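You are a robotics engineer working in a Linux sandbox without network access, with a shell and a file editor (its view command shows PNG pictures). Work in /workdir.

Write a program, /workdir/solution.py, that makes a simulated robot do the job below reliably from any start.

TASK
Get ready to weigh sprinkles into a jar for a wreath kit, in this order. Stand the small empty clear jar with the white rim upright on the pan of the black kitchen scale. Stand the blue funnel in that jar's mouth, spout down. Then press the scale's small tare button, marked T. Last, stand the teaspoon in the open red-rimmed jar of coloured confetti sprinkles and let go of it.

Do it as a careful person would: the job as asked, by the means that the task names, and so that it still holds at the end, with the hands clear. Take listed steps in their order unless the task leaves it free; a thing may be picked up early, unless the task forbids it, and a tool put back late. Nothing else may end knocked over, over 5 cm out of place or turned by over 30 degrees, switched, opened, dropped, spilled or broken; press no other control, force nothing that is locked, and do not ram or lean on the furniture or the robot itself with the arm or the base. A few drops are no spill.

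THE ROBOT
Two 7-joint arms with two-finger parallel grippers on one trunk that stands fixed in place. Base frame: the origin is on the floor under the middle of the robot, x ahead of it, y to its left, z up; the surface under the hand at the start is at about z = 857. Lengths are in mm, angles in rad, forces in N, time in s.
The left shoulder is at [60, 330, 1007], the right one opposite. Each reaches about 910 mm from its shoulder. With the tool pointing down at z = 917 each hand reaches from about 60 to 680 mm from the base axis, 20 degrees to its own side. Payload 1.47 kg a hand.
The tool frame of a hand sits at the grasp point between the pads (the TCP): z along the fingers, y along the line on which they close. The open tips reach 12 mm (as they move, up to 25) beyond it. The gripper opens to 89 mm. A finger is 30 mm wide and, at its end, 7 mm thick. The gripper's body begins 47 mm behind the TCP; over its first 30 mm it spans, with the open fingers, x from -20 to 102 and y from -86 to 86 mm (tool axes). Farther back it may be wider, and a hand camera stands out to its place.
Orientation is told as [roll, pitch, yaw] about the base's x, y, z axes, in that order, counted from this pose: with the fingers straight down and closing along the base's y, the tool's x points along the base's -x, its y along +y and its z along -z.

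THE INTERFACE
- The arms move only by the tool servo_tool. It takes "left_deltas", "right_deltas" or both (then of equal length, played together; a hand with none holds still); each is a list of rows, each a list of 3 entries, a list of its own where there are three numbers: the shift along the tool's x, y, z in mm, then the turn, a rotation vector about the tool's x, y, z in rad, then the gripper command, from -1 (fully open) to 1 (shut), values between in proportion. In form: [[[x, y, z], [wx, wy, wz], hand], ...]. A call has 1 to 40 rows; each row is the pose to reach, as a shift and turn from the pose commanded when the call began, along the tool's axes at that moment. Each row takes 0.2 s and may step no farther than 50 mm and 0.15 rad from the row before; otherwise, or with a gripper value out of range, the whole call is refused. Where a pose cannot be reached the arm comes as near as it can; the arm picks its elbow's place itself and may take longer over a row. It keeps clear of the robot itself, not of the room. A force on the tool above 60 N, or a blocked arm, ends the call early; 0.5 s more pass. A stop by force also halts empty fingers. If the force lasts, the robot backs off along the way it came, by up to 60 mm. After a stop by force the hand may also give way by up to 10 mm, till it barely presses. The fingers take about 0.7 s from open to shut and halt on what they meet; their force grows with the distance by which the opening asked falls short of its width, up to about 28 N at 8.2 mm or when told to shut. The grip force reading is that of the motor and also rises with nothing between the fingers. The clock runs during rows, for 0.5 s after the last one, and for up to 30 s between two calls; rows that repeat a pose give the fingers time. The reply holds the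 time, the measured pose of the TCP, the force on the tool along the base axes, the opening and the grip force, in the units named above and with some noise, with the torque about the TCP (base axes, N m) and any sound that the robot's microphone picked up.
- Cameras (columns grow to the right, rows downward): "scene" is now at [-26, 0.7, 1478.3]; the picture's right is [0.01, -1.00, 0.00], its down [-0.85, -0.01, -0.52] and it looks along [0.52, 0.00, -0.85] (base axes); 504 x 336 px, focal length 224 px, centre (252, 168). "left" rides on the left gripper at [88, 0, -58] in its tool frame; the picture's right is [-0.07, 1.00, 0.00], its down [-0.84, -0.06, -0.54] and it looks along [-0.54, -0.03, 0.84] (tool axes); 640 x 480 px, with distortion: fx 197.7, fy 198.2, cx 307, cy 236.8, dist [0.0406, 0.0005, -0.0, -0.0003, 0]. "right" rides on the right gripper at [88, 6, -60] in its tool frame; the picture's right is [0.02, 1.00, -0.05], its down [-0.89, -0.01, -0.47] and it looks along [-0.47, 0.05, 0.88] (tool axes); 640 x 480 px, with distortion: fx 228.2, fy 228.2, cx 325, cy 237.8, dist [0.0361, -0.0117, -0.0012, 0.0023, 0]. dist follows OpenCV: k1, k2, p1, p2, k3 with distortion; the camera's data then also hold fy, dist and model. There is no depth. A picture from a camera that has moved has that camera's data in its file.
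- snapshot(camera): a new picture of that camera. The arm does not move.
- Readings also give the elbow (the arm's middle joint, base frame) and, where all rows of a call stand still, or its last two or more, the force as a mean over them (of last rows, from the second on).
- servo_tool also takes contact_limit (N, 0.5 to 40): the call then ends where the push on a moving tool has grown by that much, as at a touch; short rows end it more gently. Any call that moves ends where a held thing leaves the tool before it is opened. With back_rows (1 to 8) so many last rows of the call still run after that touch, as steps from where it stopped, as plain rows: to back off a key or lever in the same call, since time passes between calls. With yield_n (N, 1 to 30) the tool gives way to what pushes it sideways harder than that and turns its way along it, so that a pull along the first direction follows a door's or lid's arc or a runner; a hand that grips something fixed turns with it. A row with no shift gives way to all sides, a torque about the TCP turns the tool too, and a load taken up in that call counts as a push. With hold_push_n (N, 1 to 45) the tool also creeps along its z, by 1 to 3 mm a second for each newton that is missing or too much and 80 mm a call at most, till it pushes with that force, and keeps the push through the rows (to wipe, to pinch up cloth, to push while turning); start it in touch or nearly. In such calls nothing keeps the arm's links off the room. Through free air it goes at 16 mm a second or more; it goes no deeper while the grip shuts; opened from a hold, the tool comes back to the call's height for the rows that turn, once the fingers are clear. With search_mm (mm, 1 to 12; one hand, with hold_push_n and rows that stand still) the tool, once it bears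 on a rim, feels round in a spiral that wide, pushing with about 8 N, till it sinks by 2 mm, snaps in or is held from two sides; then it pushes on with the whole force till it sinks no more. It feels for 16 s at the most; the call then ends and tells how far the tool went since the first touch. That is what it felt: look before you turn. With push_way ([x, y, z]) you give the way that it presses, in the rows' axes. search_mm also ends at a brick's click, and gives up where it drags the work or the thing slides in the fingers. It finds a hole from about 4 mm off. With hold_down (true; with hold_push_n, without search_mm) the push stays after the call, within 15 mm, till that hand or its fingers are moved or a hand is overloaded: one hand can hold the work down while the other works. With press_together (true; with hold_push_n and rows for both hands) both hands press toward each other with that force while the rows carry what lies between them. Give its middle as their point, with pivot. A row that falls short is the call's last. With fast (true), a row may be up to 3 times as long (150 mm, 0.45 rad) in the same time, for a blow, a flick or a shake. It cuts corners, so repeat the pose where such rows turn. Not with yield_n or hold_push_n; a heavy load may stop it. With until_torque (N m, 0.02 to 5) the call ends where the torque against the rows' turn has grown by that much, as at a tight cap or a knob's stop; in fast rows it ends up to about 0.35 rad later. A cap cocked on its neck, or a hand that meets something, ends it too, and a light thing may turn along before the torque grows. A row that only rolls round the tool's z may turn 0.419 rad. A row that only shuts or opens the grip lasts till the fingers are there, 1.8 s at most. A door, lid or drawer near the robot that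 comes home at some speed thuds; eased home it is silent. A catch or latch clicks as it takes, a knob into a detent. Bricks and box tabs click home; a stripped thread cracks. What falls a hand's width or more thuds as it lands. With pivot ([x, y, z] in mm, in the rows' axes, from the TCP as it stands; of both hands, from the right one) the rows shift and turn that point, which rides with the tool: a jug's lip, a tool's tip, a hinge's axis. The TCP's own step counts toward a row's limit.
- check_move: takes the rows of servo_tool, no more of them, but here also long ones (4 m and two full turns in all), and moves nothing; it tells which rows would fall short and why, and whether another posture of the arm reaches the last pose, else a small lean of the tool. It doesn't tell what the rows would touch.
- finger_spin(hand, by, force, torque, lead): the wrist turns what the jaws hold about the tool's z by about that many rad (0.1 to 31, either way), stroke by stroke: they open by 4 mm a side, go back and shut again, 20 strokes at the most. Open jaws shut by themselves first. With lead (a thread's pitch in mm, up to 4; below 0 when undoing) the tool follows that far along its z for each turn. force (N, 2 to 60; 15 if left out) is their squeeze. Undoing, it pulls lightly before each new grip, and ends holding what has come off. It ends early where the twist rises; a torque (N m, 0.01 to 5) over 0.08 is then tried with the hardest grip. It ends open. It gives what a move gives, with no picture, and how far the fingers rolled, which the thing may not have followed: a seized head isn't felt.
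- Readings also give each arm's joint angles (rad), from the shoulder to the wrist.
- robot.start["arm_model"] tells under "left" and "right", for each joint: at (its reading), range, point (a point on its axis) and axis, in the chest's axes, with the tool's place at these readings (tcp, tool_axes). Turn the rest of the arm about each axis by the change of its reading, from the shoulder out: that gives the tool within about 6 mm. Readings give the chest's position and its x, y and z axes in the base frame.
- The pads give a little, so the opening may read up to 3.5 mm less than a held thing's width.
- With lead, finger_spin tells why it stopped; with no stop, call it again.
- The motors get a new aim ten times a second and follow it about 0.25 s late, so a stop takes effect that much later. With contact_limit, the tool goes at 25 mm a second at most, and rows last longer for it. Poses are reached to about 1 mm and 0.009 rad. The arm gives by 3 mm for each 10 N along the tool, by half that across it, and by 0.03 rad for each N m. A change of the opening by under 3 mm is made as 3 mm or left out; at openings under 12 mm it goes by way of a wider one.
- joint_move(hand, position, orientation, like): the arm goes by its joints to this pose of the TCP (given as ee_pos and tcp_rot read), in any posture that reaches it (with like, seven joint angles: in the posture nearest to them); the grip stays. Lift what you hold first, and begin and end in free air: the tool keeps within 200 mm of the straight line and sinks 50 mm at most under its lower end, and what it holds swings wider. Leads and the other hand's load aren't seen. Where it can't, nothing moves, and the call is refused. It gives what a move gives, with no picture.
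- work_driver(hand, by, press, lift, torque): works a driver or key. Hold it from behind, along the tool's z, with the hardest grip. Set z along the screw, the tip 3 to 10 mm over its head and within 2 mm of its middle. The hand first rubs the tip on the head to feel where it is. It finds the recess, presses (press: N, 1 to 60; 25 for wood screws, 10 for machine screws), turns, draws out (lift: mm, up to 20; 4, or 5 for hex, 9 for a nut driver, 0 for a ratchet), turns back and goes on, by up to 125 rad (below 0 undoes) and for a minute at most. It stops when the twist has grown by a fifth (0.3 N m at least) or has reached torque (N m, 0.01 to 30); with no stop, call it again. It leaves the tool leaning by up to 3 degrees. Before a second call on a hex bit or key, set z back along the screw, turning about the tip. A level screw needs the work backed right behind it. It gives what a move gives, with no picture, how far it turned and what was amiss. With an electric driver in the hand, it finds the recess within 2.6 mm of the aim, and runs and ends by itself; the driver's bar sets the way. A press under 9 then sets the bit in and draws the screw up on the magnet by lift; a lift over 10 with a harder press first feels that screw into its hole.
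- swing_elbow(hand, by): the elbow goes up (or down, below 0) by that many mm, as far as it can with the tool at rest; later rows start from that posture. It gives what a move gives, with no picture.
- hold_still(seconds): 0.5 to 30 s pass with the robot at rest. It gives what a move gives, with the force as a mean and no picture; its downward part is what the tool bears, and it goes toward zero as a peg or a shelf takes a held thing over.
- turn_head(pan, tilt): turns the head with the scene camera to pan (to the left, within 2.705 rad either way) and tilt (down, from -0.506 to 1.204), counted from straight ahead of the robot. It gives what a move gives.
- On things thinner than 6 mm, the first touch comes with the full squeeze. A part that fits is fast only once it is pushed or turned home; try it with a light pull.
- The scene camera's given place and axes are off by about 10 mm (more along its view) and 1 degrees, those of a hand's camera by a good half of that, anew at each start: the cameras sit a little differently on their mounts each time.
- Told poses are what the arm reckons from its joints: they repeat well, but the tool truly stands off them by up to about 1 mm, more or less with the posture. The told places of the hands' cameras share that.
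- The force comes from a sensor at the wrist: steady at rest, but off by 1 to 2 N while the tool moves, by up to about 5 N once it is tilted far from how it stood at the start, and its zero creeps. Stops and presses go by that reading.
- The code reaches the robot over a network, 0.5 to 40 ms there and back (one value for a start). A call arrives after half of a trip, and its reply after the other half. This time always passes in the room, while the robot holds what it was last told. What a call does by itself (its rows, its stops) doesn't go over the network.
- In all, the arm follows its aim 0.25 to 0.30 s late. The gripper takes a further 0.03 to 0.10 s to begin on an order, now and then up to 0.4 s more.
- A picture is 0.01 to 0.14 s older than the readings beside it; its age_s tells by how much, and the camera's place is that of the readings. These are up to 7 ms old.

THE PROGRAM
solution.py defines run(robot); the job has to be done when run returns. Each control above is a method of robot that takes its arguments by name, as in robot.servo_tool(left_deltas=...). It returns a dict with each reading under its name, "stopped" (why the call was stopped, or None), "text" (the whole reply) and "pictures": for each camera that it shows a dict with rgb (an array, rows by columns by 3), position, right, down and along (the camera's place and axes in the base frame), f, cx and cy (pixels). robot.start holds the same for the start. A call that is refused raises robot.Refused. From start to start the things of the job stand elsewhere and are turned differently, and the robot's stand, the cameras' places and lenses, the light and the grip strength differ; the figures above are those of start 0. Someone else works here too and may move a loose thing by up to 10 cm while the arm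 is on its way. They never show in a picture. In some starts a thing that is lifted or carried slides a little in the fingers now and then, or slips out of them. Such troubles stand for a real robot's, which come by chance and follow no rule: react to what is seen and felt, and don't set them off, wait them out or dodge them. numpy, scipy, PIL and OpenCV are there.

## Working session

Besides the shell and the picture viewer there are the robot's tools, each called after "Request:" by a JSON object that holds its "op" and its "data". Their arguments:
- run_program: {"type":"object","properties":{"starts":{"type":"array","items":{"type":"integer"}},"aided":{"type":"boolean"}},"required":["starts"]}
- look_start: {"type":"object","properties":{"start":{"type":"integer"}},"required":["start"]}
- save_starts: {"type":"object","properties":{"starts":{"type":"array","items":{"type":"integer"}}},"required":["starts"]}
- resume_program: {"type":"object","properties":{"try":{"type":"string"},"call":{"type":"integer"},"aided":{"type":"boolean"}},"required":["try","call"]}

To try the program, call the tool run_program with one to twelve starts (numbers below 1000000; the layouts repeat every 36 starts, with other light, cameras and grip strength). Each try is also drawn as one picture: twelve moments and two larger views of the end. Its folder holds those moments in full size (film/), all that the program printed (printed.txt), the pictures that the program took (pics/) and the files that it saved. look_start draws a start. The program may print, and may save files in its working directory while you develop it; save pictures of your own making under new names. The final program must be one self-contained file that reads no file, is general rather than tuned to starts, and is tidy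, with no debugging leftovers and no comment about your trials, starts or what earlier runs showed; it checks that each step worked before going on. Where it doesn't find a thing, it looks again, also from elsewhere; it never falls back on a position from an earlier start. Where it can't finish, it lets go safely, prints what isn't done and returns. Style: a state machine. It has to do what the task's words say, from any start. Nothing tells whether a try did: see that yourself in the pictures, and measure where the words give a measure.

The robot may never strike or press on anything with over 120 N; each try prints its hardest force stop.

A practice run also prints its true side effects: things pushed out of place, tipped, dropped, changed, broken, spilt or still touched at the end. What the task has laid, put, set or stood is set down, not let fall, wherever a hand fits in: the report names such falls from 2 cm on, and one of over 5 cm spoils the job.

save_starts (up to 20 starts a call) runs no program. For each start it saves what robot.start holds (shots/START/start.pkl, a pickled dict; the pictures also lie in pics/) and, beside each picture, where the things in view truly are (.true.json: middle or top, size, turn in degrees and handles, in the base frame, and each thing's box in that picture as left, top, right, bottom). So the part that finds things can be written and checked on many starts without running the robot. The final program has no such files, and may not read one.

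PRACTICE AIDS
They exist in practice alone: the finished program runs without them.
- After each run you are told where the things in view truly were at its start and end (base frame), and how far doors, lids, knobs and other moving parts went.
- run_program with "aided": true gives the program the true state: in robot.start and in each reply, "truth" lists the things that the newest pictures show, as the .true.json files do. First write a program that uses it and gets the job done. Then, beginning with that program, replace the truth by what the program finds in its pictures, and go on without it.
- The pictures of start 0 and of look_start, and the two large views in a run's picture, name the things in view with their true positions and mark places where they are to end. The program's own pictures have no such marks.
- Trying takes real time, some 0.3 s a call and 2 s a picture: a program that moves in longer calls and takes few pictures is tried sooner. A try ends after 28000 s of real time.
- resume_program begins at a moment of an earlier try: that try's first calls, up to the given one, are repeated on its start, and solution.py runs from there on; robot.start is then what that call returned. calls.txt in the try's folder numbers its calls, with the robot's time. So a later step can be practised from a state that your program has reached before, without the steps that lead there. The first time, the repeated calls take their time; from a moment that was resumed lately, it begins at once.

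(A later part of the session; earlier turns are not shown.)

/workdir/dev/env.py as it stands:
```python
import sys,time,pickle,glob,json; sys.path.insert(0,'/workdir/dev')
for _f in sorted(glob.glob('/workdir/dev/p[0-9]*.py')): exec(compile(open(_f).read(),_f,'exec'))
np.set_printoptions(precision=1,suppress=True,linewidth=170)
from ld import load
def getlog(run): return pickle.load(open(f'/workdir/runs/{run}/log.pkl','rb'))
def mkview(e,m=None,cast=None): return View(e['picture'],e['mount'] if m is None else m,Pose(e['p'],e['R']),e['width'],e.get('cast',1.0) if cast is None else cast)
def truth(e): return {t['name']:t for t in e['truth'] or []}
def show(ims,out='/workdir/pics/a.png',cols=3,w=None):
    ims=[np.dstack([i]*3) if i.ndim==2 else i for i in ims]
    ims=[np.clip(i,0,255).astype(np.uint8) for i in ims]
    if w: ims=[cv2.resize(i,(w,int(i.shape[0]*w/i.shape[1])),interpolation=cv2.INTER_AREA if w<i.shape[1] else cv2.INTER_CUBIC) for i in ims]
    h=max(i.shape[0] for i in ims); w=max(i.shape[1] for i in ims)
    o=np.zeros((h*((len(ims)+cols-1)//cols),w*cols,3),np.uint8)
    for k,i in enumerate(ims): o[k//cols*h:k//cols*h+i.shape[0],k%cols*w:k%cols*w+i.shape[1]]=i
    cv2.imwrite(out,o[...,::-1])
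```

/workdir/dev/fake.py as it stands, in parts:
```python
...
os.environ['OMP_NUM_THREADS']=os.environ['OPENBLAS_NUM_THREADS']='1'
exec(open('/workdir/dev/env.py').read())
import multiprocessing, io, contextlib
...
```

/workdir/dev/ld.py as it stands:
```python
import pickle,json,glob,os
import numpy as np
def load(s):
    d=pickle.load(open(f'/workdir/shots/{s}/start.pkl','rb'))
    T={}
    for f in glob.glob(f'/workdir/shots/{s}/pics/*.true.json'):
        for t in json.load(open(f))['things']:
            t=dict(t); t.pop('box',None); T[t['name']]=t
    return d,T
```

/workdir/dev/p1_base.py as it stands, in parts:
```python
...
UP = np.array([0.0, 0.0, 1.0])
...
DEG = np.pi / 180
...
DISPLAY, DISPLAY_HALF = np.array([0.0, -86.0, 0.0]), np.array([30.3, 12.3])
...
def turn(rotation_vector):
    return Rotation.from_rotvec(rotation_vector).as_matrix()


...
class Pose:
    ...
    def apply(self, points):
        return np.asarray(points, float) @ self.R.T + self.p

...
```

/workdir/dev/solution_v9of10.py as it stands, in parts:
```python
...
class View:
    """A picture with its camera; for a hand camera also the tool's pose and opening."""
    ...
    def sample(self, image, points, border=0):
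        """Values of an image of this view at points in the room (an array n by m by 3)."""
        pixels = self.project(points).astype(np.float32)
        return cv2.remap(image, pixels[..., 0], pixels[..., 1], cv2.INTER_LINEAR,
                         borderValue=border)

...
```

View /workdir/pics/a.png

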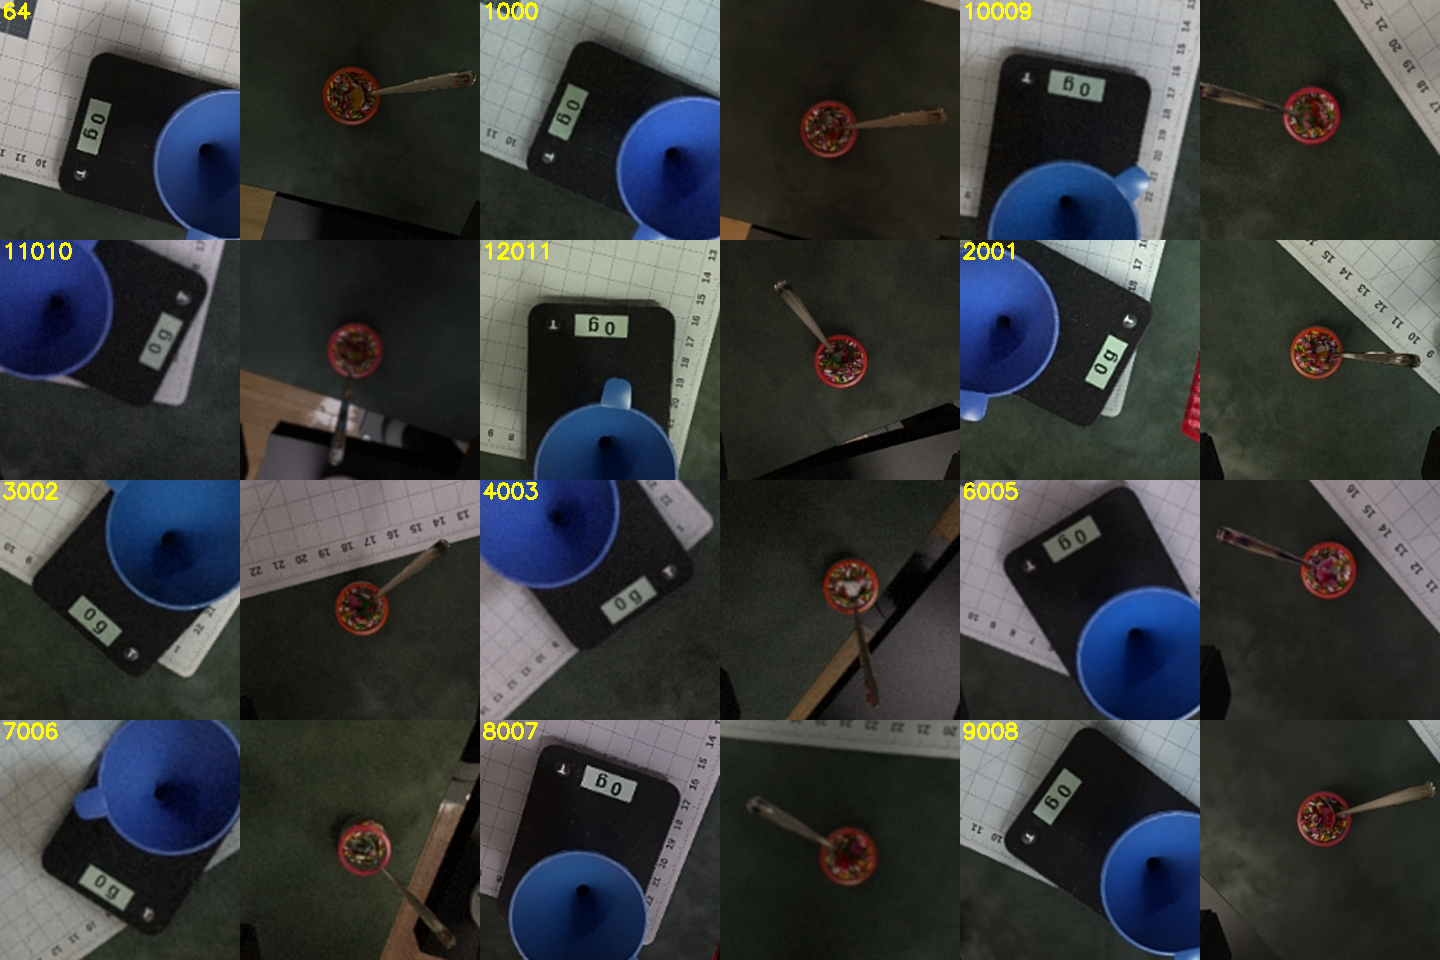

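```bash
cd /workdir && cat > /tmp/chk.py <<'E'
exec(open('/workdir/dev/env.py').read())
S={2001:((601,-87,869),-9),6005:((627,-85,874),147),11010:((580,-197,872),-19)}
ims=[]
for s,(p,a) in S.items():
    sc=Pose(np.array(p,float),turn(a*DEG*UP))
    fs=sorted(glob.glob(f'runs/036_start{s}/pics/*.png'))[15:]
    row=[]
    for f in fs:
        j=json.load(open(f[:-3]+'json')); j['rgb']=cv2.imread(f)[...,::-1]; v=View(j)
        x,y=np.meshgrid(np.arange(-50,50,0.9),np.arange(35,-35,-0.9))
        im=np.ascontiguousarray(v.sample(v.rgb,sc.apply(DISPLAY+np.dstack([x,y,0*x]))))
        cv2.putText(im,f'{s} '+f.split('/')[-1][:3],(2,11),0,.4,(255,255,0),1); row.append(im)
    row=row[1:14]; row+= [0*row[0]]*(13-len(row)); ims+=row
show(ims,cols=13)
ims=[]
for s,ks in ((7006,(15,17,18)),(10009,(15,17,18))):
    fs=sorted(glob.glob(f'runs/036_start{s}/pics/*.png'))
    for k in ks:
        im=np.ascontiguousarray(cv2.imread(fs[k])[...,::-1]); cv2.putText(im,f'{s} '+fs[k].split('/')[-1],(4,24),0,.8,(255,255,0),2); ims.append(im)
show(ims,out='/workdir/pics/b.png',cols=3,w=480)
E
python /tmp/chk.py
```

```text
(no output)
```

View /workdir/pics/a.png

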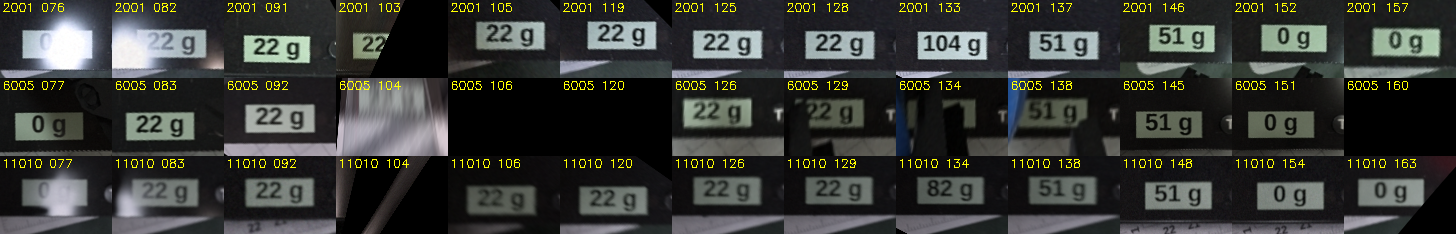

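View /workdir/pics/b.png

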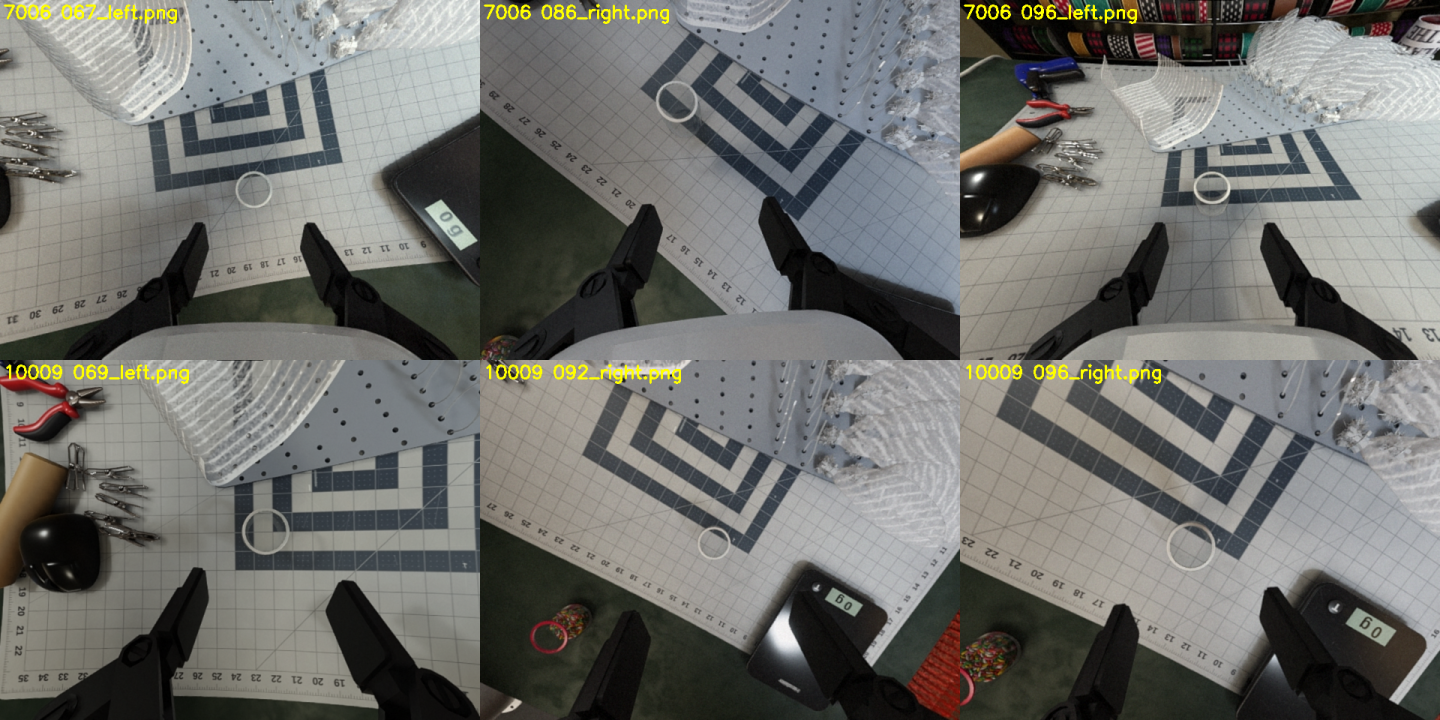

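```bash
cd /workdir && cp solution.py dev/solution_v12of12.py
```

```text
(no output)
```

Request:
{"op": "run_program", "data": {"starts": [13012,14013,15014,16015,17016,18017,19018,20019,21020,22021,23022,24023]}}

```text
start 13012: the program ran to its end; ended at 301 s after 183 calls; force stops 1, the hardest at 60 N; side effects: none; picture: runs/037_start13012/film.png
truly, at the start (base frame, mm): empty kit jar middle [576.0, 3.0, 896.0], turned 144.0 degrees; kitchen scale pan top [571.0, -167.0, 884.0], turned 165.0 degrees; funnel middle [359.0, -323.0, 927.0], turned 171.0 degrees; kitchen scale tare button middle [545.0, -53.0, 886.0], slid to -0.0 (shut 0.0, open 2.0); teaspoon middle [305.0, 16.0, 872.0], turned -82.0 degrees; confetti sprinkles jar middle [231.0, 117.0, 894.0], turned 176.0 degrees; kitchen scale middle [576.0, -150.0, 875.0], turned 165.0 degrees
truly, at the end (base frame, mm): empty kit jar middle [577.0, -166.0, 914.0], turned 120.0 degrees; kitchen scale pan top [571.0, -167.0, 884.0], turned 165.0 degrees; funnel middle [580.0, -158.0, 951.0], turned 64.0 degrees; kitchen scale tare button middle [545.0, -53.0, 886.0], slid to -0.0 (shut 0.0, open 2.0); teaspoon middle [226.0, 141.0, 932.0], turned -80.0 degrees; confetti sprinkles jar middle [231.0, 117.0, 894.0], turned 176.0 degrees; wire clip middle [656.0, 482.0, 878.0], turned -98.0 degrees; red hat mesh square middle [649.0, -397.0, 892.0], its own corners [[513.0, -368.0, 928.0], [523.0, -448.0, 943.0], [784.0, -421.0, 945.0], [773.0, -335.0, 928.0]], 54% lying open; mesh square middle [702.0, -568.0, 892.0], its own corners [[565.0, -549.0, 928.0], [580.0, -628.0, 943.0], [839.0, -583.0, 945.0], [822.0, -498.0, 928.0]], 54% lying open
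truly, parts that move: kitchen scale tare button slides from 0 (shut) to 2 (open) mm: -0 at the start, -0 to 2 on the way, -0 at the end; scroll wheel turns from 0 (shut) to 360 (open) degrees: 0 at the start, 0 to 0 on the way, 0 at the end; left mouse button slides from 0 (shut) to 1 (open) mm: -0 at the start, -0 to -0 on the way, -0 at the end; right mouse button slides from 0 (shut) to 1 (open) mm: -0 at the start, -0 to -0 on the way, -0 at the end; wire clip jaw turns from 0 (shut) to 30 (open) degrees: -0 at the start, -0 to -0 on the way, -0 at the end; wire clip jaw turns from 0 (shut) to 30 (open) degrees: -0 at the start, -0 to -0 on the way, -0 at the end; wire clip jaw turns from 0 (shut) to 30 (open) degrees: -0 at the start, -0 to -0 on the way, -0 at the end; wire clip jaw turns from 0 (shut) to 30 (open) degrees: -0 at the start, -0 to -0 on the way, -0 at the end
PLACE_JAR: the right hand fell short of its goal (None)

start 14013: the program ran to its end; ended at 314 s after 187 calls; force stops 0; side effects: none; picture: runs/037_start14013/film.png
truly, at the start (base frame, mm): empty kit jar middle [491.0, 85.0, 898.0], turned 37.0 degrees; kitchen scale pan top [530.0, -196.0, 886.0], turned -19.0 degrees; funnel middle [224.0, -272.0, 929.0], turned -68.0 degrees; kitchen scale tare button middle [549.0, -312.0, 887.0], slid to -0.0 (shut 0.0, open 2.0); teaspoon middle [324.0, -20.0, 873.0], turned -95.0 degrees; confetti sprinkles jar middle [348.0, 212.0, 896.0], turned -119.0 degrees; kitchen scale middle [524.0, -213.0, 877.0], turned -19.0 degrees
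truly, at the end (base frame, mm): empty kit jar middle [528.0, -185.0, 916.0], turned -14.0 degrees; kitchen scale pan top [530.0, -196.0, 886.0], turned -19.0 degrees; funnel middle [531.0, -192.0, 953.0], turned -58.0 degrees; kitchen scale tare button middle [549.0, -312.0, 887.0], slid to -0.0 (shut 0.0, open 2.0); teaspoon middle [345.0, 238.0, 934.0], turned -83.0 degrees; confetti sprinkles jar middle [348.0, 212.0, 896.0], turned -119.0 degrees; red hat mesh square middle [554.0, -477.0, 893.0], its own corners [[423.0, -430.0, 929.0], [423.0, -511.0, 945.0], [684.0, -520.0, 947.0], [685.0, -433.0, 930.0]], 54% lying open; mesh square middle [584.0, -654.0, 893.0], its own corners [[450.0, -617.0, 929.0], [455.0, -697.0, 945.0], [717.0, -688.0, 947.0], [712.0, -601.0, 930.0]], 54% lying open; scroll wheel middle [624.0, 482.0, 890.0], turned to 0.0 degrees (shut 0.0, open 360.0); right mouse button middle [628.0, 497.0, 892.0], slid to -0.0 (shut 0.0, open 1.0); left mouse button middle [630.0, 468.0, 892.0], slid to -0.0 (shut 0.0, open 1.0); blue tub lid middle [599.0, 741.0, 925.0], turned -86.0 degrees; computer mouse middle [658.0, 484.0, 887.0], turned -88.0 degrees; snowflake sprinkles tub middle [599.0, 741.0, 896.0], turned -86.0 degrees; wire clip middle [672.0, 414.0, 874.0], turned 69.0 degrees; kitchen scale middle [524.0, -213.0, 877.0], turned -19.0 degrees
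truly, parts that move: kitchen scale tare button slides from 0 (shut) to 2 (open) mm: -0 at the start, -0 to 0.2 on the way, -0 at the end; scroll wheel turns from 0 (shut) to 360 (open) degrees: 0 at the start, 0 to 0 on the way, 0 at the end; right mouse button slides from 0 (shut) to 1 (open) mm: -0 at the start, -0 to -0 on the way, -0 at the end; left mouse button slides from 0 (shut) to 1 (open) mm: -0 at the start, -0 to -0 on the way, -0 at the end; wire clip jaw turns from 0 (shut) to 30 (open) degrees: -0 at the start, -0 to -0 on the way, -0 at the end; wire clip jaw turns from 0 (shut) to 30 (open) degrees: -0 at the start, -0 to -0 on the way, -0 at the end; wire clip jaw turns from 0 (shut) to 30 (open) degrees: -0 at the start, -0 to -0 on the way, -0 at the end; wire clip jaw turns from 0 (shut) to 30 (open) degrees: -0 at the start, -0 to -0 on the way, -0 at the end
PLACE_JAR: the jar slipped from the left hand

start 15014: the program ran to its end; ended at 285 s after 166 calls; force stops 0; side effects: none; picture: runs/037_start15014/film.png
truly, at the start (base frame, mm): empty kit jar middle [648.0, 120.0, 894.0], turned -90.0 degrees; kitchen scale pan top [598.0, -230.0, 882.0], turned -105.0 degrees; funnel middle [379.0, -360.0, 925.0], turned 116.0 degrees; kitchen scale tare button middle [483.0, -257.0, 883.0], slid to -0.0 (shut 0.0, open 2.0); teaspoon middle [341.0, 34.0, 869.0], turned -62.0 degrees; confetti sprinkles jar middle [434.0, 228.0, 892.0], turned -51.0 degrees; kitchen scale middle [581.0, -225.0, 873.0], turned -105.0 degrees
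truly, at the end (base frame, mm): empty kit jar middle [609.0, -227.0, 912.0], turned -112.0 degrees; kitchen scale pan top [598.0, -230.0, 882.0], turned -105.0 degrees; funnel middle [608.0, -216.0, 949.0], turned 97.0 degrees; kitchen scale tare button middle [484.0, -257.0, 883.0], slid to -0.0 (shut 0.0, open 2.0); teaspoon middle [430.0, 254.0, 930.0], turned -78.0 degrees; confetti sprinkles jar middle [434.0, 228.0, 892.0], turned -51.0 degrees; red hat mesh square middle [599.0, -475.0, 889.0], its own corners [[470.0, -422.0, 925.0], [466.0, -503.0, 940.0], [727.0, -524.0, 943.0], [732.0, -437.0, 926.0]], 54% lying open; mesh square middle [620.0, -654.0, 889.0], its own corners [[488.0, -610.0, 925.0], [489.0, -690.0, 940.0], [751.0, -694.0, 943.0], [750.0, -606.0, 926.0]], 54% lying open
truly, parts that move: kitchen scale tare button slides from 0 (shut) to 2 (open) mm: -0 at the start, -0 to 0.3 on the way, -0 at the end; wire clip jaw turns from 0 (shut) to 30 (open) degrees: -0 at the start, -0 to -0 on the way, -0 at the end; left mouse button slides from 0 (shut) to 1 (open) mm: -0 at the start, -0 to -0 on the way, -0 at the end; scroll wheel turns from 0 (shut) to 360 (open) degrees: 0 at the start, 0 to 0 on the way, 0 at the end; right mouse button slides from 0 (shut) to 1 (open) mm: -0 at the start, -0 to -0 on the way, -0 at the end; wire clip jaw turns from 0 (shut) to 30 (open) degrees: -0 at the start, -0 to -0 on the way, -0 at the end; wire clip jaw turns from 0 (shut) to 30 (open) degrees: -0 at the start, -0 to -0 on the way, -0 at the end; wire clip jaw turns from 0 (shut) to 30 (open) degrees: -0 at the start, -0 to -0 on the way, -0 at the end

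start 16015: the program ran to its end; ended at 494 s after 300 calls; force stops 0; side effects: none; picture: runs/037_start16015/film.png
truly, at the start (base frame, mm): empty kit jar middle [502.0, 94.0, 890.0], turned -43.0 degrees; kitchen scale pan top [555.0, -170.0, 878.0], turned -164.0 degrees; funnel middle [336.0, -225.0, 921.0], turned -72.0 degrees; kitchen scale tare button middle [473.0, -86.0, 879.0], slid to -0.0 (shut 0.0, open 2.0); teaspoon middle [365.0, -7.0, 865.0], turned -43.0 degrees; confetti sprinkles jar middle [225.0, 67.0, 888.0], turned 23.0 degrees; kitchen scale middle [550.0, -153.0, 869.0], turned -164.0 degrees
truly, at the end (base frame, mm): empty kit jar middle [563.0, -217.0, 908.0], turned -153.0 degrees; kitchen scale pan top [553.0, -207.0, 878.0], turned -171.0 degrees; funnel middle [565.0, -226.0, 945.0], turned -75.0 degrees; kitchen scale tare button middle [483.0, -112.0, 879.0], slid to -0.0 (shut 0.0, open 2.0); teaspoon middle [206.0, 84.0, 926.0], turned -36.0 degrees; confetti sprinkles jar middle [225.0, 66.0, 888.0], turned 23.0 degrees; scroll wheel middle [581.0, 546.0, 881.0], turned to 0.0 degrees (shut 0.0, open 360.0); left mouse button middle [588.0, 533.0, 884.0], slid to -0.0 (shut 0.0, open 1.0); right mouse button middle [584.0, 561.0, 884.0], slid to -0.0 (shut 0.0, open 1.0); red hat mesh square middle [610.0, -415.0, 885.0], its own corners [[476.0, -382.0, 921.0], [483.0, -462.0, 936.0], [745.0, -444.0, 939.0], [737.0, -357.0, 922.0]], 54% lying open; computer mouse middle [615.0, 551.0, 879.0], turned -82.0 degrees; wire clip jaw middle [638.0, 461.0, 870.0], turned to -0.0 degrees (shut 0.0, open 30.0); wire clip middle [637.0, 483.0, 866.0], turned 75.0 degrees; wire clip middle [646.0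, 463.0, 872.0], turned -100.0 degrees; blue tub lid middle [530.0, 802.0, 916.0], turned -80.0 degrees; mesh square middle [658.0, -588.0, 885.0], its own corners [[522.0, -564.0, 921.0], [535.0, -644.0, 936.0], [794.0, -608.0, 939.0], [780.0, -522.0, 922.0]], 54% lying open
truly, parts that move: kitchen scale tare button slides from 0 (shut) to 2 (open) mm: -0 at the start, -0 to 1.7 on the way, -0 at the end; scroll wheel turns from 0 (shut) to 360 (open) degrees: 0 at the start, 0 to 0 on the way, 0 at the end; left mouse button slides from 0 (shut) to 1 (open) mm: -0 at the start, -0 to -0 on the way, -0 at the end; right mouse button slides from 0 (shut) to 1 (open) mm: -0 at the start, -0 to -0 on the way, -0 at the end; wire clip jaw turns from 0 (shut) to 30 (open) degrees: -0 at the start, -0 to -0 on the way, -0 at the end; wire clip jaw turns from 0 (shut) to 30 (open) degrees: -0 at the start, -0 to -0 on the way, -0 at the end; wire clip jaw turns from 0 (shut) to 30 (open) degrees: -0 at the start, -0 to -0 on the way, -0 at the end; wire clip jaw turns from 0 (shut) to 30 (open) degrees: -0 at the start, -0 to -0 on the way, -0 at the end
PLACE_JAR: the jar slipped from the left hand
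TAKE_JAR: no standing jar is seen
PLACE_SPOON: the spoon slipped from the left hand

start 17016: the program ran to its end; ended at 280 s after 163 calls; force stops 0; side effects: none; picture: runs/037_start17016/film.png
truly, at the start (base frame, mm): empty kit jar middle [634.0, -35.0, 894.0], turned -7.0 degrees; kitchen scale pan top [544.0, -147.0, 882.0], turned 42.0 degrees; funnel middle [269.0, -207.0, 925.0], turned -157.0 degrees; kitchen scale tare button middle [655.0, -187.0, 884.0], slid to -0.0 (shut 0.0, open 2.0); teaspoon middle [340.0, 129.0, 870.0], turned 154.0 degrees; confetti sprinkles jar middle [223.0, 16.0, 892.0], turned 7.0 degrees; kitchen scale middle [556.0, -160.0, 873.0], turned 42.0 degrees; red hat mesh square middle [592.0, -423.0, 890.0], its own corners [[461.0, -381.0, 926.0], [462.0, -461.0, 941.0], [724.0, -461.0, 943.0], [723.0, -374.0, 926.0]], 54% lying open
truly, at the end (base frame, mm): empty kit jar middle [531.0, -143.0, 912.0], turned -13.0 degrees; funnel middle [540.0, -137.0, 949.0], turned 32.0 degrees; teaspoon middle [244.0, -2.0, 932.0], turned 139.0 degrees; confetti sprinkles jar middle [223.0, 16.0, 892.0], turned 7.0 degrees; red hat mesh square middle [592.0, -423.0, 890.0], its own corners [[461.0, -381.0, 926.0], [462.0, -461.0, 941.0], [724.0, -461.0, 943.0], [723.0, -374.0, 926.0]], 54% lying open; left mouse button middle [637.0, 525.0, 889.0], slid to -0.0 (shut 0.0, open 1.0); right mouse button middle [635.0, 553.0, 889.0], slid to -0.0 (shut 0.0, open 1.0); mesh square middle [628.0, -599.0, 890.0], its own corners [[493.0, -566.0, 926.0], [501.0, -646.0, 941.0], [762.0, -628.0, 943.0], [754.0, -541.0, 926.0]], 54% lying open; computer mouse middle [664.0, 541.0, 883.0], turned -86.0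 degrees; blue tub lid middle [598.0, 796.0, 921.0], turned -84.0 degrees
truly, parts that move: kitchen scale tare button slides from 0 (shut) to 2 (open) mm: -0 at the start, -0 to -0 on the way, -0 at the end; scroll wheel turns from 0 (shut) to 360 (open) degrees: 0 at the start, 0 to 0 on the way, 0 at the end; left mouse button slides from 0 (shut) to 1 (open) mm: -0 at the start, -0 to -0 on the way, -0 at the end; right mouse button slides from 0 (shut) to 1 (open) mm: -0 at the start, -0 to -0 on the way, -0 at the end; wire clip jaw turns from 0 (shut) to 30 (open) degrees: -0 at the start, -0 to -0 on the way, -0 at the end

start 18017: the program ran to its end; ended at 296 s after 174 calls; force stops 0; side effects: none; picture: runs/037_start18017/film.png
truly, at the start (base frame, mm): empty kit jar middle [701.0, 10.0, 896.0], turned -84.0 degrees; kitchen scale pan top [569.0, -162.0, 884.0], turned 163.0 degrees; funnel middle [259.0, -194.0, 926.0], turned 7.0 degrees; kitchen scale tare button middle [547.0, -46.0, 885.0], slid to -0.0 (shut 0.0, open 2.0); teaspoon middle [260.0, 116.0, 871.0], turned 66.0 degrees; confetti sprinkles jar middle [427.0, 348.0, 894.0], turned -90.0 degrees; kitchen scale middle [574.0, -144.0, 875.0], turned 163.0 degrees
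truly, at the end (base frame, mm): empty kit jar middle [576.0, -175.0, 914.0], turned -102.0 degrees; kitchen scale pan top [569.0, -162.0, 884.0], turned 163.0 degrees; funnel middle [569.0, -182.0, 950.0], turned -131.0 degrees; kitchen scale tare button middle [547.0, -46.0, 885.0], slid to -0.0 (shut 0.0, open 2.0); teaspoon middle [414.0, 326.0, 932.0], turned 57.0 degrees; confetti sprinkles jar middle [427.0, 348.0, 894.0], turned -90.0 degrees; red hat mesh square middle [592.0, -399.0, 891.0], its own corners [[463.0, -349.0, 927.0], [460.0, -429.0, 942.0], [722.0, -445.0, 944.0], [725.0, -358.0, 928.0]], 54% lying open; mesh square middle [617.0, -577.0, 891.0], its own corners [[485.0, -536.0, 927.0], [488.0, -616.0, 942.0], [750.0, -614.0, 944.0], [747.0, -527.0, 928.0]], 54% lying open; scroll wheel middle [687.0, 559.0, 887.0], turned to 0.0 degrees (shut 0.0, open 360.0); left mouse button middle [693.0, 544.0, 890.0], slid to -0.0 (shut 0.0, open 1.0); right mouse button middle [692.0, 573.0, 890.0], slid to -0.0 (shut 0.0, open 1.0)
truly, parts that move: kitchen scale tare button slides from 0 (shut) to 2 (open) mm: -0 at the start, -0 to 2 on the way, -0 at the end; scroll wheel turns from 0 (shut) to 360 (open) degrees: 0 at the start, 0 to 0 on the way, 0 at the end; left mouse button slides from 0 (shut) to 1 (open) mm: -0 at the start, -0 to -0 on the way, -0 at the end; right mouse button slides from 0 (shut) to 1 (open) mm: -0 at the start, -0 to -0 on the way, -0 at the end; wire clip jaw turns from 0 (shut) to 30 (open) degrees: -0 at the start, -0 to -0 on the way, -0 at the end; wire clip jaw turns from 0 (shut) to 30 (open) degrees: -0 at the start, -0 to -0 on the way, -0 at the end

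start 19018: the program ran to its end; ended at 295 s after 174 calls; force stops 0; side effects: none; picture: runs/037_start19018/film.png
truly, at the start (base frame, mm): empty kit jar middle [617.0, 21.0, 886.0], turned -38.0 degrees; kitchen scale pan top [599.0, -155.0, 874.0], turned 20.0 degrees; funnel middle [345.0, -407.0, 916.0], turned -62.0 degrees; kitchen scale tare button middle [687.0, -233.0, 875.0], slid to -0.0 (shut 0.0, open 2.0); teaspoon middle [401.0, -9.0, 861.0], turned 34.0 degrees; confetti sprinkles jar middle [361.0, 339.0, 884.0], turned -68.0 degrees
truly, at the end (base frame, mm): empty kit jar middle [590.0, -149.0, 904.0], turned -52.0 degrees; kitchen scale pan top [600.0, -155.0, 874.0], turned 20.0 degrees; funnel middle [592.0, -159.0, 940.0], turned -79.0 degrees; teaspoon middle [337.0, 329.0, 921.0], turned 22.0 degrees; confetti sprinkles jar middle [361.0, 339.0, 884.0], turned -68.0 degrees; left mouse button middle [653.0, 534.0, 880.0], slid to -0.0 (shut 0.0, open 1.0); right mouse button middle [650.0, 563.0, 880.0], slid to -0.0 (shut 0.0, open 1.0); red hat mesh square middle [652.0, -415.0, 881.0], its own corners [[518.0, -378.0, 917.0], [523.0, -459.0, 932.0], [785.0, -447.0, 934.0], [779.0, -360.0, 918.0]], 54% lying open; computer mouse middle [680.0, 552.0, 874.0], turned -83.0 degrees
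truly, parts that move: kitchen scale tare button slides from 0 (shut) to 2 (open) mm: -0 at the start, -0 to 2 on the way, -0 at the end; scroll wheel turns from 0 (shut) to 360 (open) degrees: 0 at the start, 0 to 0 on the way, 0 at the end; left mouse button slides from 0 (shut) to 1 (open) mm: -0 at the start, -0 to -0 on the way, -0 at the end; right mouse button slides from 0 (shut) to 1 (open) mm: -0 at the start, -0 to -0 on the way, -0 at the end; wire clip jaw turns from 0 (shut) to 30 (open) degrees: -0 at the start, -0 to -0 on the way, -0 at the end

start 20019: the program ran to its end; ended at 280 s after 164 calls; force stops 0; side effects: none; picture: runs/037_start20019/film.png
truly, at the start (base frame, mm): empty kit jar middle [645.0, 249.0, 893.0], turned 20.0 degrees; kitchen scale pan top [581.0, -96.0, 881.0], turned 33.0 degrees; funnel middle [378.0, -165.0, 923.0], turned -109.0 degrees; kitchen scale tare button middle [684.0, -154.0, 882.0], slid to -0.0 (shut 0.0, open 2.0); teaspoon middle [363.0, 230.0, 868.0], turned 76.0 degrees; confetti sprinkles jar middle [282.0, 280.0, 891.0], turned 84.0 degrees; kitchen scale middle [591.0, -112.0, 872.0], turned 33.0 degrees
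truly, at the end (base frame, mm): empty kit jar middle [571.0, -94.0, 911.0], turned -12.0 degrees; kitchen scale pan top [581.0, -96.0, 881.0], turned 33.0 degrees; funnel middle [580.0, -97.0, 947.0], turned -14.0 degrees; kitchen scale tare button middle [684.0, -154.0, 882.0], slid to -0.0 (shut 0.0, open 2.0); teaspoon middle [279.0, 254.0, 928.0], turned 82.0 degrees; confetti sprinkles jar middle [282.0, 280.0, 891.0], turned 84.0 degrees; red hat mesh square middle [632.0, -361.0, 888.0], its own corners [[500.0, -319.0, 924.0], [503.0, -400.0, 939.0], [765.0, -399.0, 941.0], [762.0, -312.0, 925.0]], 54% lying open; mesh square middle [669.0, -537.0, 888.0], its own corners [[534.0, -505.0, 924.0], [542.0, -585.0, 939.0], [803.0, -565.0, 941.0], [795.0, -478.0, 925.0]], 54% lying open; left mouse button middle [671.0, 587.0, 887.0], slid to -0.0 (shut 0.0, open 1.0); right mouse button middle [669.0, 615.0, 887.0], slid to -0.0 (shut 0.0, open 1.0)
truly, parts that move: kitchen scale tare button slides from 0 (shut) to 2 (open) mm: -0 at the start, -0 to 0.6 on the way, -0 at the end; scroll wheel turns from 0 (shut) to 360 (open) degrees: 0 at the start, 0 to 0 on the way, 0 at the end; left mouse button slides from 0 (shut) to 1 (open) mm: -0 at the start, -0 to -0 on the way, -0 at the end; right mouse button slides from 0 (shut) to 1 (open) mm: -0 at the start, -0 to -0 on the way, -0 at the end; wire clip jaw turns from 0 (shut) to 30 (open) degrees: -0 at the start, -0 to -0 on the way, -0 at the end; wire clip jaw turns from 0 (shut) to 30 (open) degrees: -0 at the start, -0 to -0 on the way, -0 at the end; wire clip jaw turns from 0 (shut) to 30 (open) degrees: -0 at the start, -0 to -0 on the way, -0 at the end

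start 21020: the program ran to its end; ended at 299 s after 172 calls; force stops 0; side effects: none; picture: runs/037_start21020/film.png
truly, at the start (base frame, mm): empty kit jar middle [601.0, -60.0, 896.0], turned -151.0 degrees; kitchen scale pan top [515.0, -217.0, 884.0], turned 79.0 degrees; funnel middle [290.0, -462.0, 927.0], turned -78.0 degrees; kitchen scale tare button middle [627.0, -183.0, 885.0], slid to -0.0 (shut 0.0, open 2.0); teaspoon middle [361.0, 74.0, 871.0], turned -117.0 degrees; confetti sprinkles jar middle [248.0, -56.0, 894.0], turned -124.0 degrees; scroll wheel middle [650.0, 479.0, 887.0], turned to 0.0 degrees (shut 0.0, open 360.0); right mouse button middle [655.0, 493.0, 890.0], slid to -0.0 (shut 0.0, open 1.0); left mouse button middle [656.0, 465.0, 890.0], slid to -0.0 (shut 0.0, open 1.0); computer mouse middle [684.0, 480.0, 884.0], turned -88.0 degrees; blue tub lid middle [629.0, 737.0, 922.0], turned -86.0 degrees; wire clip middle [698.0, 409.0, 872.0], turned 69.0 degrees; wire clip jaw middle [696.0, 387.0, 876.0], turned to -0.0 degrees (shut 0.0, open 30.0); snowflake sprinkles tub middle [629.0, 737.0, 894.0], turned -86.0 degrees; wooden dowel middle [728.0, 524.0, 882.0], turned 151.0 degrees; wire clip jaw middle [706.0, 410.0, 872.0], turned to -0.0 degrees (shut 0.0, open 30.0)
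truly, at the end (base frame, mm): empty kit jar middle [503.0, -226.0, 914.0], turned -166.0 degrees; kitchen scale pan top [515.0, -217.0, 884.0], turned 79.0 degrees; funnel middle [503.0, -236.0, 951.0], turned -92.0 degrees; teaspoon middle [251.0, -31.0, 932.0], turned -97.0 degrees; confetti sprinkles jar middle [248.0, -57.0, 894.0], turned -124.0 degrees; red hat mesh square middle [569.0, -480.0, 891.0], its own corners [[439.0, -432.0, 927.0], [437.0, -512.0, 942.0], [699.0, -524.0, 945.0], [701.0, -437.0, 928.0]], 54% lying open; mesh square middle [596.0, -658.0, 891.0], its own corners [[463.0, -618.0, 927.0], [467.0, -699.0, 942.0], [729.0, -693.0, 945.0], [725.0, -606.0, 928.0]], 54% lying open; left mouse button middle [656.0, 465.0, 890.0], slid to -0.0 (shut 0.0, open 1.0); blue tub lid middle [629.0, 737.0, 922.0], turned -86.0 degrees; computer mouse middle [684.0, 480.0, 884.0], turned -88.0 degrees; kitchen scale middle [532.0, -221.0, 875.0], turned 79.0 degrees
truly, parts that move: kitchen scale tare button slides from 0 (shut) to 2 (open) mm: -0 at the start, -0 to 0.3 on the way, -0 at the end; scroll wheel turns from 0 (shut) to 360 (open) degrees: 0 at the start, 0 to 0 on the way, 0 at the end; right mouse button slides from 0 (shut) to 1 (open) mm: -0 at the start, -0 to -0 on the way, -0 at the end; left mouse button slides from 0 (shut) to 1 (open) mm: -0 at the start, -0 to -0 on the way, -0 at the end; wire clip jaw turns from 0 (shut) to 30 (open) degrees: -0 at the start, -0 to -0 on the way, -0 at the end; wire clip jaw turns from 0 (shut) to 30 (open) degrees: -0 at the start, -0 to -0 on the way, -0 at the end; wire clip jaw turns from 0 (shut) to 30 (open) degrees: -0 at the start, -0 to -0 on the way, -0 at the end

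start 22021: the program ran to its end; ended at 298 s after 178 calls; force stops 0; side effects: none; picture: runs/037_start22021/film.png
truly, at the start (base frame, mm): empty kit jar middle [700.0, 86.0, 893.0], turned 71.0 degrees; kitchen scale pan top [557.0, -161.0, 881.0], turned 79.0 degrees; funnel middle [314.0, -375.0, 924.0], turned -34.0 degrees; kitchen scale tare button middle [670.0, -128.0, 882.0], slid to -0.0 (shut 0.0, open 2.0); teaspoon middle [350.0, 32.0, 868.0], turned -16.0 degrees; confetti sprinkles jar middle [416.0, 309.0, 891.0], turned 180.0 degrees; kitchen scale middle [575.0, -165.0, 872.0], turned 79.0 degrees
truly, at the end (base frame, mm): empty kit jar middle [546.0, -167.0, 911.0], turned 47.0 degrees; kitchen scale pan top [557.0, -161.0, 881.0], turned 79.0 degrees; funnel middle [547.0, -177.0, 948.0], turned -90.0 degrees; teaspoon middle [390.0, 320.0, 931.0], turned -21.0 degrees; confetti sprinkles jar middle [416.0, 309.0, 891.0], turned 180.0 degrees; red hat mesh square middle [609.0, -426.0, 888.0], its own corners [[480.0, -376.0, 924.0], [477.0, -457.0, 940.0], [739.0, -472.0, 942.0], [741.0, -385.0, 925.0]], 54% lying open; mesh square middle [635.0, -604.0, 888.0], its own corners [[502.0, -563.0, 924.0], [505.0, -644.0, 940.0], [767.0, -640.0, 942.0], [764.0, -553.0, 925.0]], 54% lying open; scroll wheel middle [700.0, 532.0, 884.0], turned to 0.0 degrees (shut 0.0, open 360.0); left mouse button middle [705.0, 518.0, 887.0], slid to -0.0 (shut 0.0, open 1.0); right mouse button middle [705.0, 546.0, 887.0], slid to -0.0 (shut 0.0, open 1.0)
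truly, parts that move: kitchen scale tare button slides from 0 (shut) to 2 (open) mm: -0 at the start, -0 to 2 on the way, -0 at the end; scroll wheel turns from 0 (shut) to 360 (open) degrees: 0 at the start, 0 to 0 on the way, 0 at the end; left mouse button slides from 0 (shut) to 1 (open) mm: -0 at the start, -0 to -0 on the way, -0 at the end; right mouse button slides from 0 (shut) to 1 (open) mm: -0 at the start, -0 to -0 on the way, -0 at the end; wire clip jaw turns from 0 (shut) to 30 (open) degrees: -0 at the start, -0 to -0 on the way, -0 at the end; wire clip jaw turns from 0 (shut) to 30 (open) degrees: -0 at the start, -0 to -0 on the way, -0 at the end; wire clip jaw turns from 0 (shut) to 30 (open) degrees: -0 at the start, -0 to -0 on the way, -0 at the end

start 23022: the program ran to its end; ended at 299 s after 179 calls; force stops 0; side effects: none; picture: runs/037_start23022/film.png
truly, at the start (base frame, mm): empty kit jar middle [689.0, 119.0, 885.0], turned 4.0 degrees; kitchen scale pan top [621.0, -109.0, 873.0], turned 4.0 degrees; funnel middle [403.0, -407.0, 916.0], turned -49.0 degrees; kitchen scale tare button middle [683.0, -209.0, 874.0], slid to -0.0 (shut 0.0, open 2.0); teaspoon middle [325.0, 131.0, 860.0], turned -32.0 degrees; confetti sprinkles jar middle [324.0, 367.0, 883.0], turned 80.0 degrees; kitchen scale middle [623.0, -127.0, 864.0], turned 4.0 degrees; scroll wheel middle [672.0, 580.0, 877.0], turned to 0.0 degrees (shut 0.0, open 360.0); right mouse button middle [676.0, 594.0, 879.0], slid to -0.0 (shut 0.0, open 1.0); left mouse button middle [679.0, 566.0, 879.0], slid to -0.0 (shut 0.0, open 1.0); blue tub lid middle [629.0, 836.0, 912.0], turned -81.0 degrees; computer mouse middle [706.0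, 583.0, 874.0], turned -83.0 degrees; snowflake sprinkles tub middle [629.0, 836.0, 883.0], turned -81.0 degrees
truly, at the end (base frame, mm): empty kit jar middle [611.0, -101.0, 903.0], turned -20.0 degrees; kitchen scale pan top [622.0, -109.0, 873.0], turned 4.0 degrees; funnel middle [612.0, -109.0, 940.0], turned -72.0 degrees; teaspoon middle [340.0, 392.0, 926.0], turned -122.0 degrees; confetti sprinkles jar middle [324.0, 367.0, 883.0], turned 80.0 degrees; left mouse button middle [679.0, 566.0, 879.0], slid to -0.0 (shut 0.0, open 1.0); right mouse button middle [676.0, 594.0, 879.0], slid to -0.0 (shut 0.0, open 1.0); red hat mesh square middle [671.0, -383.0, 880.0], its own corners [[538.0, -345.0, 916.0], [543.0, -426.0, 932.0], [804.0, -416.0, 934.0], [799.0, -329.0, 917.0]], 54% lying open
truly, parts that move: kitchen scale tare button slides from 0 (shut) to 2 (open) mm: -0 at the start, -0 to 1 on the way, -0 at the end; scroll wheel turns from 0 (shut) to 360 (open) degrees: 0 at the start, 0 to 0 on the way, 0 at the end; right mouse button slides from 0 (shut) to 1 (open) mm: -0 at the start, -0 to -0 on the way, -0 at the end; left mouse button slides from 0 (shut) to 1 (open) mm: -0 at the start, -0 to -0 on the way, -0 at the end; wire clip jaw turns from 0 (shut) to 30 (open) degrees: -0 at the start, -0 to -0 on the way, -0 at the end; wire clip jaw turns from 0 (shut) to 30 (open) degrees: -0 at the start, -0 to -0 on the way, -0 at the end; wire clip jaw turns from 0 (shut) to 30 (open) degrees: -0 at the start, -0 to -0 on the way, -0 at the end

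start 24023: the program ran to its end; ended at 338 s after 203 calls; force stops 0; side effects: none; picture: runs/037_start24023/film.png
truly, at the start (base frame, mm): empty kit jar middle [552.0, 232.0, 884.0], turned -12.0 degrees; kitchen scale pan top [575.0, -78.0, 872.0], turned 174.0 degrees; funnel middle [336.0, -130.0, 914.0], turned -59.0 degrees; kitchen scale tare button middle [531.0, 31.0, 873.0], slid to -0.0 (shut 0.0, open 2.0); teaspoon middle [243.0, 152.0, 859.0], turned -131.0 degrees; confetti sprinkles jar middle [367.0, 412.0, 882.0], turned -97.0 degrees; kitchen scale middle [577.0, -60.0, 863.0], turned 174.0 degrees; red hat mesh square middle [642.0, -309.0, 879.0], its own corners [[506.0, -284.0, 915.0], [518.0, -364.0, 930.0], [778.0, -331.0, 932.0], [765.0, -245.0, 916.0]], 54% lying open
truly, at the end (base frame, mm): empty kit jar middle [584.0, -91.0, 902.0], turned -47.0 degrees; kitchen scale pan top [575.0, -78.0, 872.0], turned 174.0 degrees; funnel middle [589.0, -98.0, 938.0], turned -59.0 degrees; kitchen scale tare button middle [531.0, 31.0, 873.0], slid to -0.0 (shut 0.0, open 2.0); teaspoon middle [372.0, 438.0, 919.0], turned -98.0 degrees; confetti sprinkles jar middle [368.0, 412.0, 882.0], turned -97.0 degrees; left mouse button middle [566.0, 636.0, 878.0], slid to -0.0 (shut 0.0, open 1.0); scroll wheel middle [558.0, 649.0, 875.0], turned to 0.0 degrees (shut 0.0, open 360.0); right mouse button middle [561.0, 664.0, 878.0], slid to -0.0 (shut 0.0, open 1.0); computer mouse middle [592.0, 656.0, 872.0], turned -78.0 degrees; wooden dowel middle [628.0, 707.0, 870.0], turned 160.0 degrees; mesh square middle [700.0, -479.0, 879.0], its own corners [[562.0, -464.0, 915.0], [580.0, -542.0, 930.0], [837.0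, -491.0, 932.0], [818.0, -406.0, 916.0]], 54% lying open
truly, parts that move: kitchen scale tare button slides from 0 (shut) to 2 (open) mm: -0 at the start, -0 to 2 on the way, -0 at the end; left mouse button slides from 0 (shut) to 1 (open) mm: -0 at the start, -0 to -0 on the way, -0 at the end; scroll wheel turns from 0 (shut) to 360 (open) degrees: 0 at the start, 0 to 0 on the way, 0 at the end; right mouse button slides from 0 (shut) to 1 (open) mm: -0 at the start, -0 to -0 on the way, -0 at the end; wire clip jaw turns from 0 (shut) to 30 (open) degrees: -0 at the start, -0 to -0 on the way, -0 at the end; wire clip jaw turns from 0 (shut) to 30 (open) degrees: -0 at the start, -0 to -0 on the way, -0 at the end; wire clip jaw turns from 0 (shut) to 30 (open) degrees: -0 at the start, -0 to -0 on the way, -0 at the end; wire clip jaw turns from 0 (shut) to 30 (open) degrees: -0 at the start, -0 to -0 on the way, -0 at the end
PLACE_SPOON: the spoon slipped from the left hand
```

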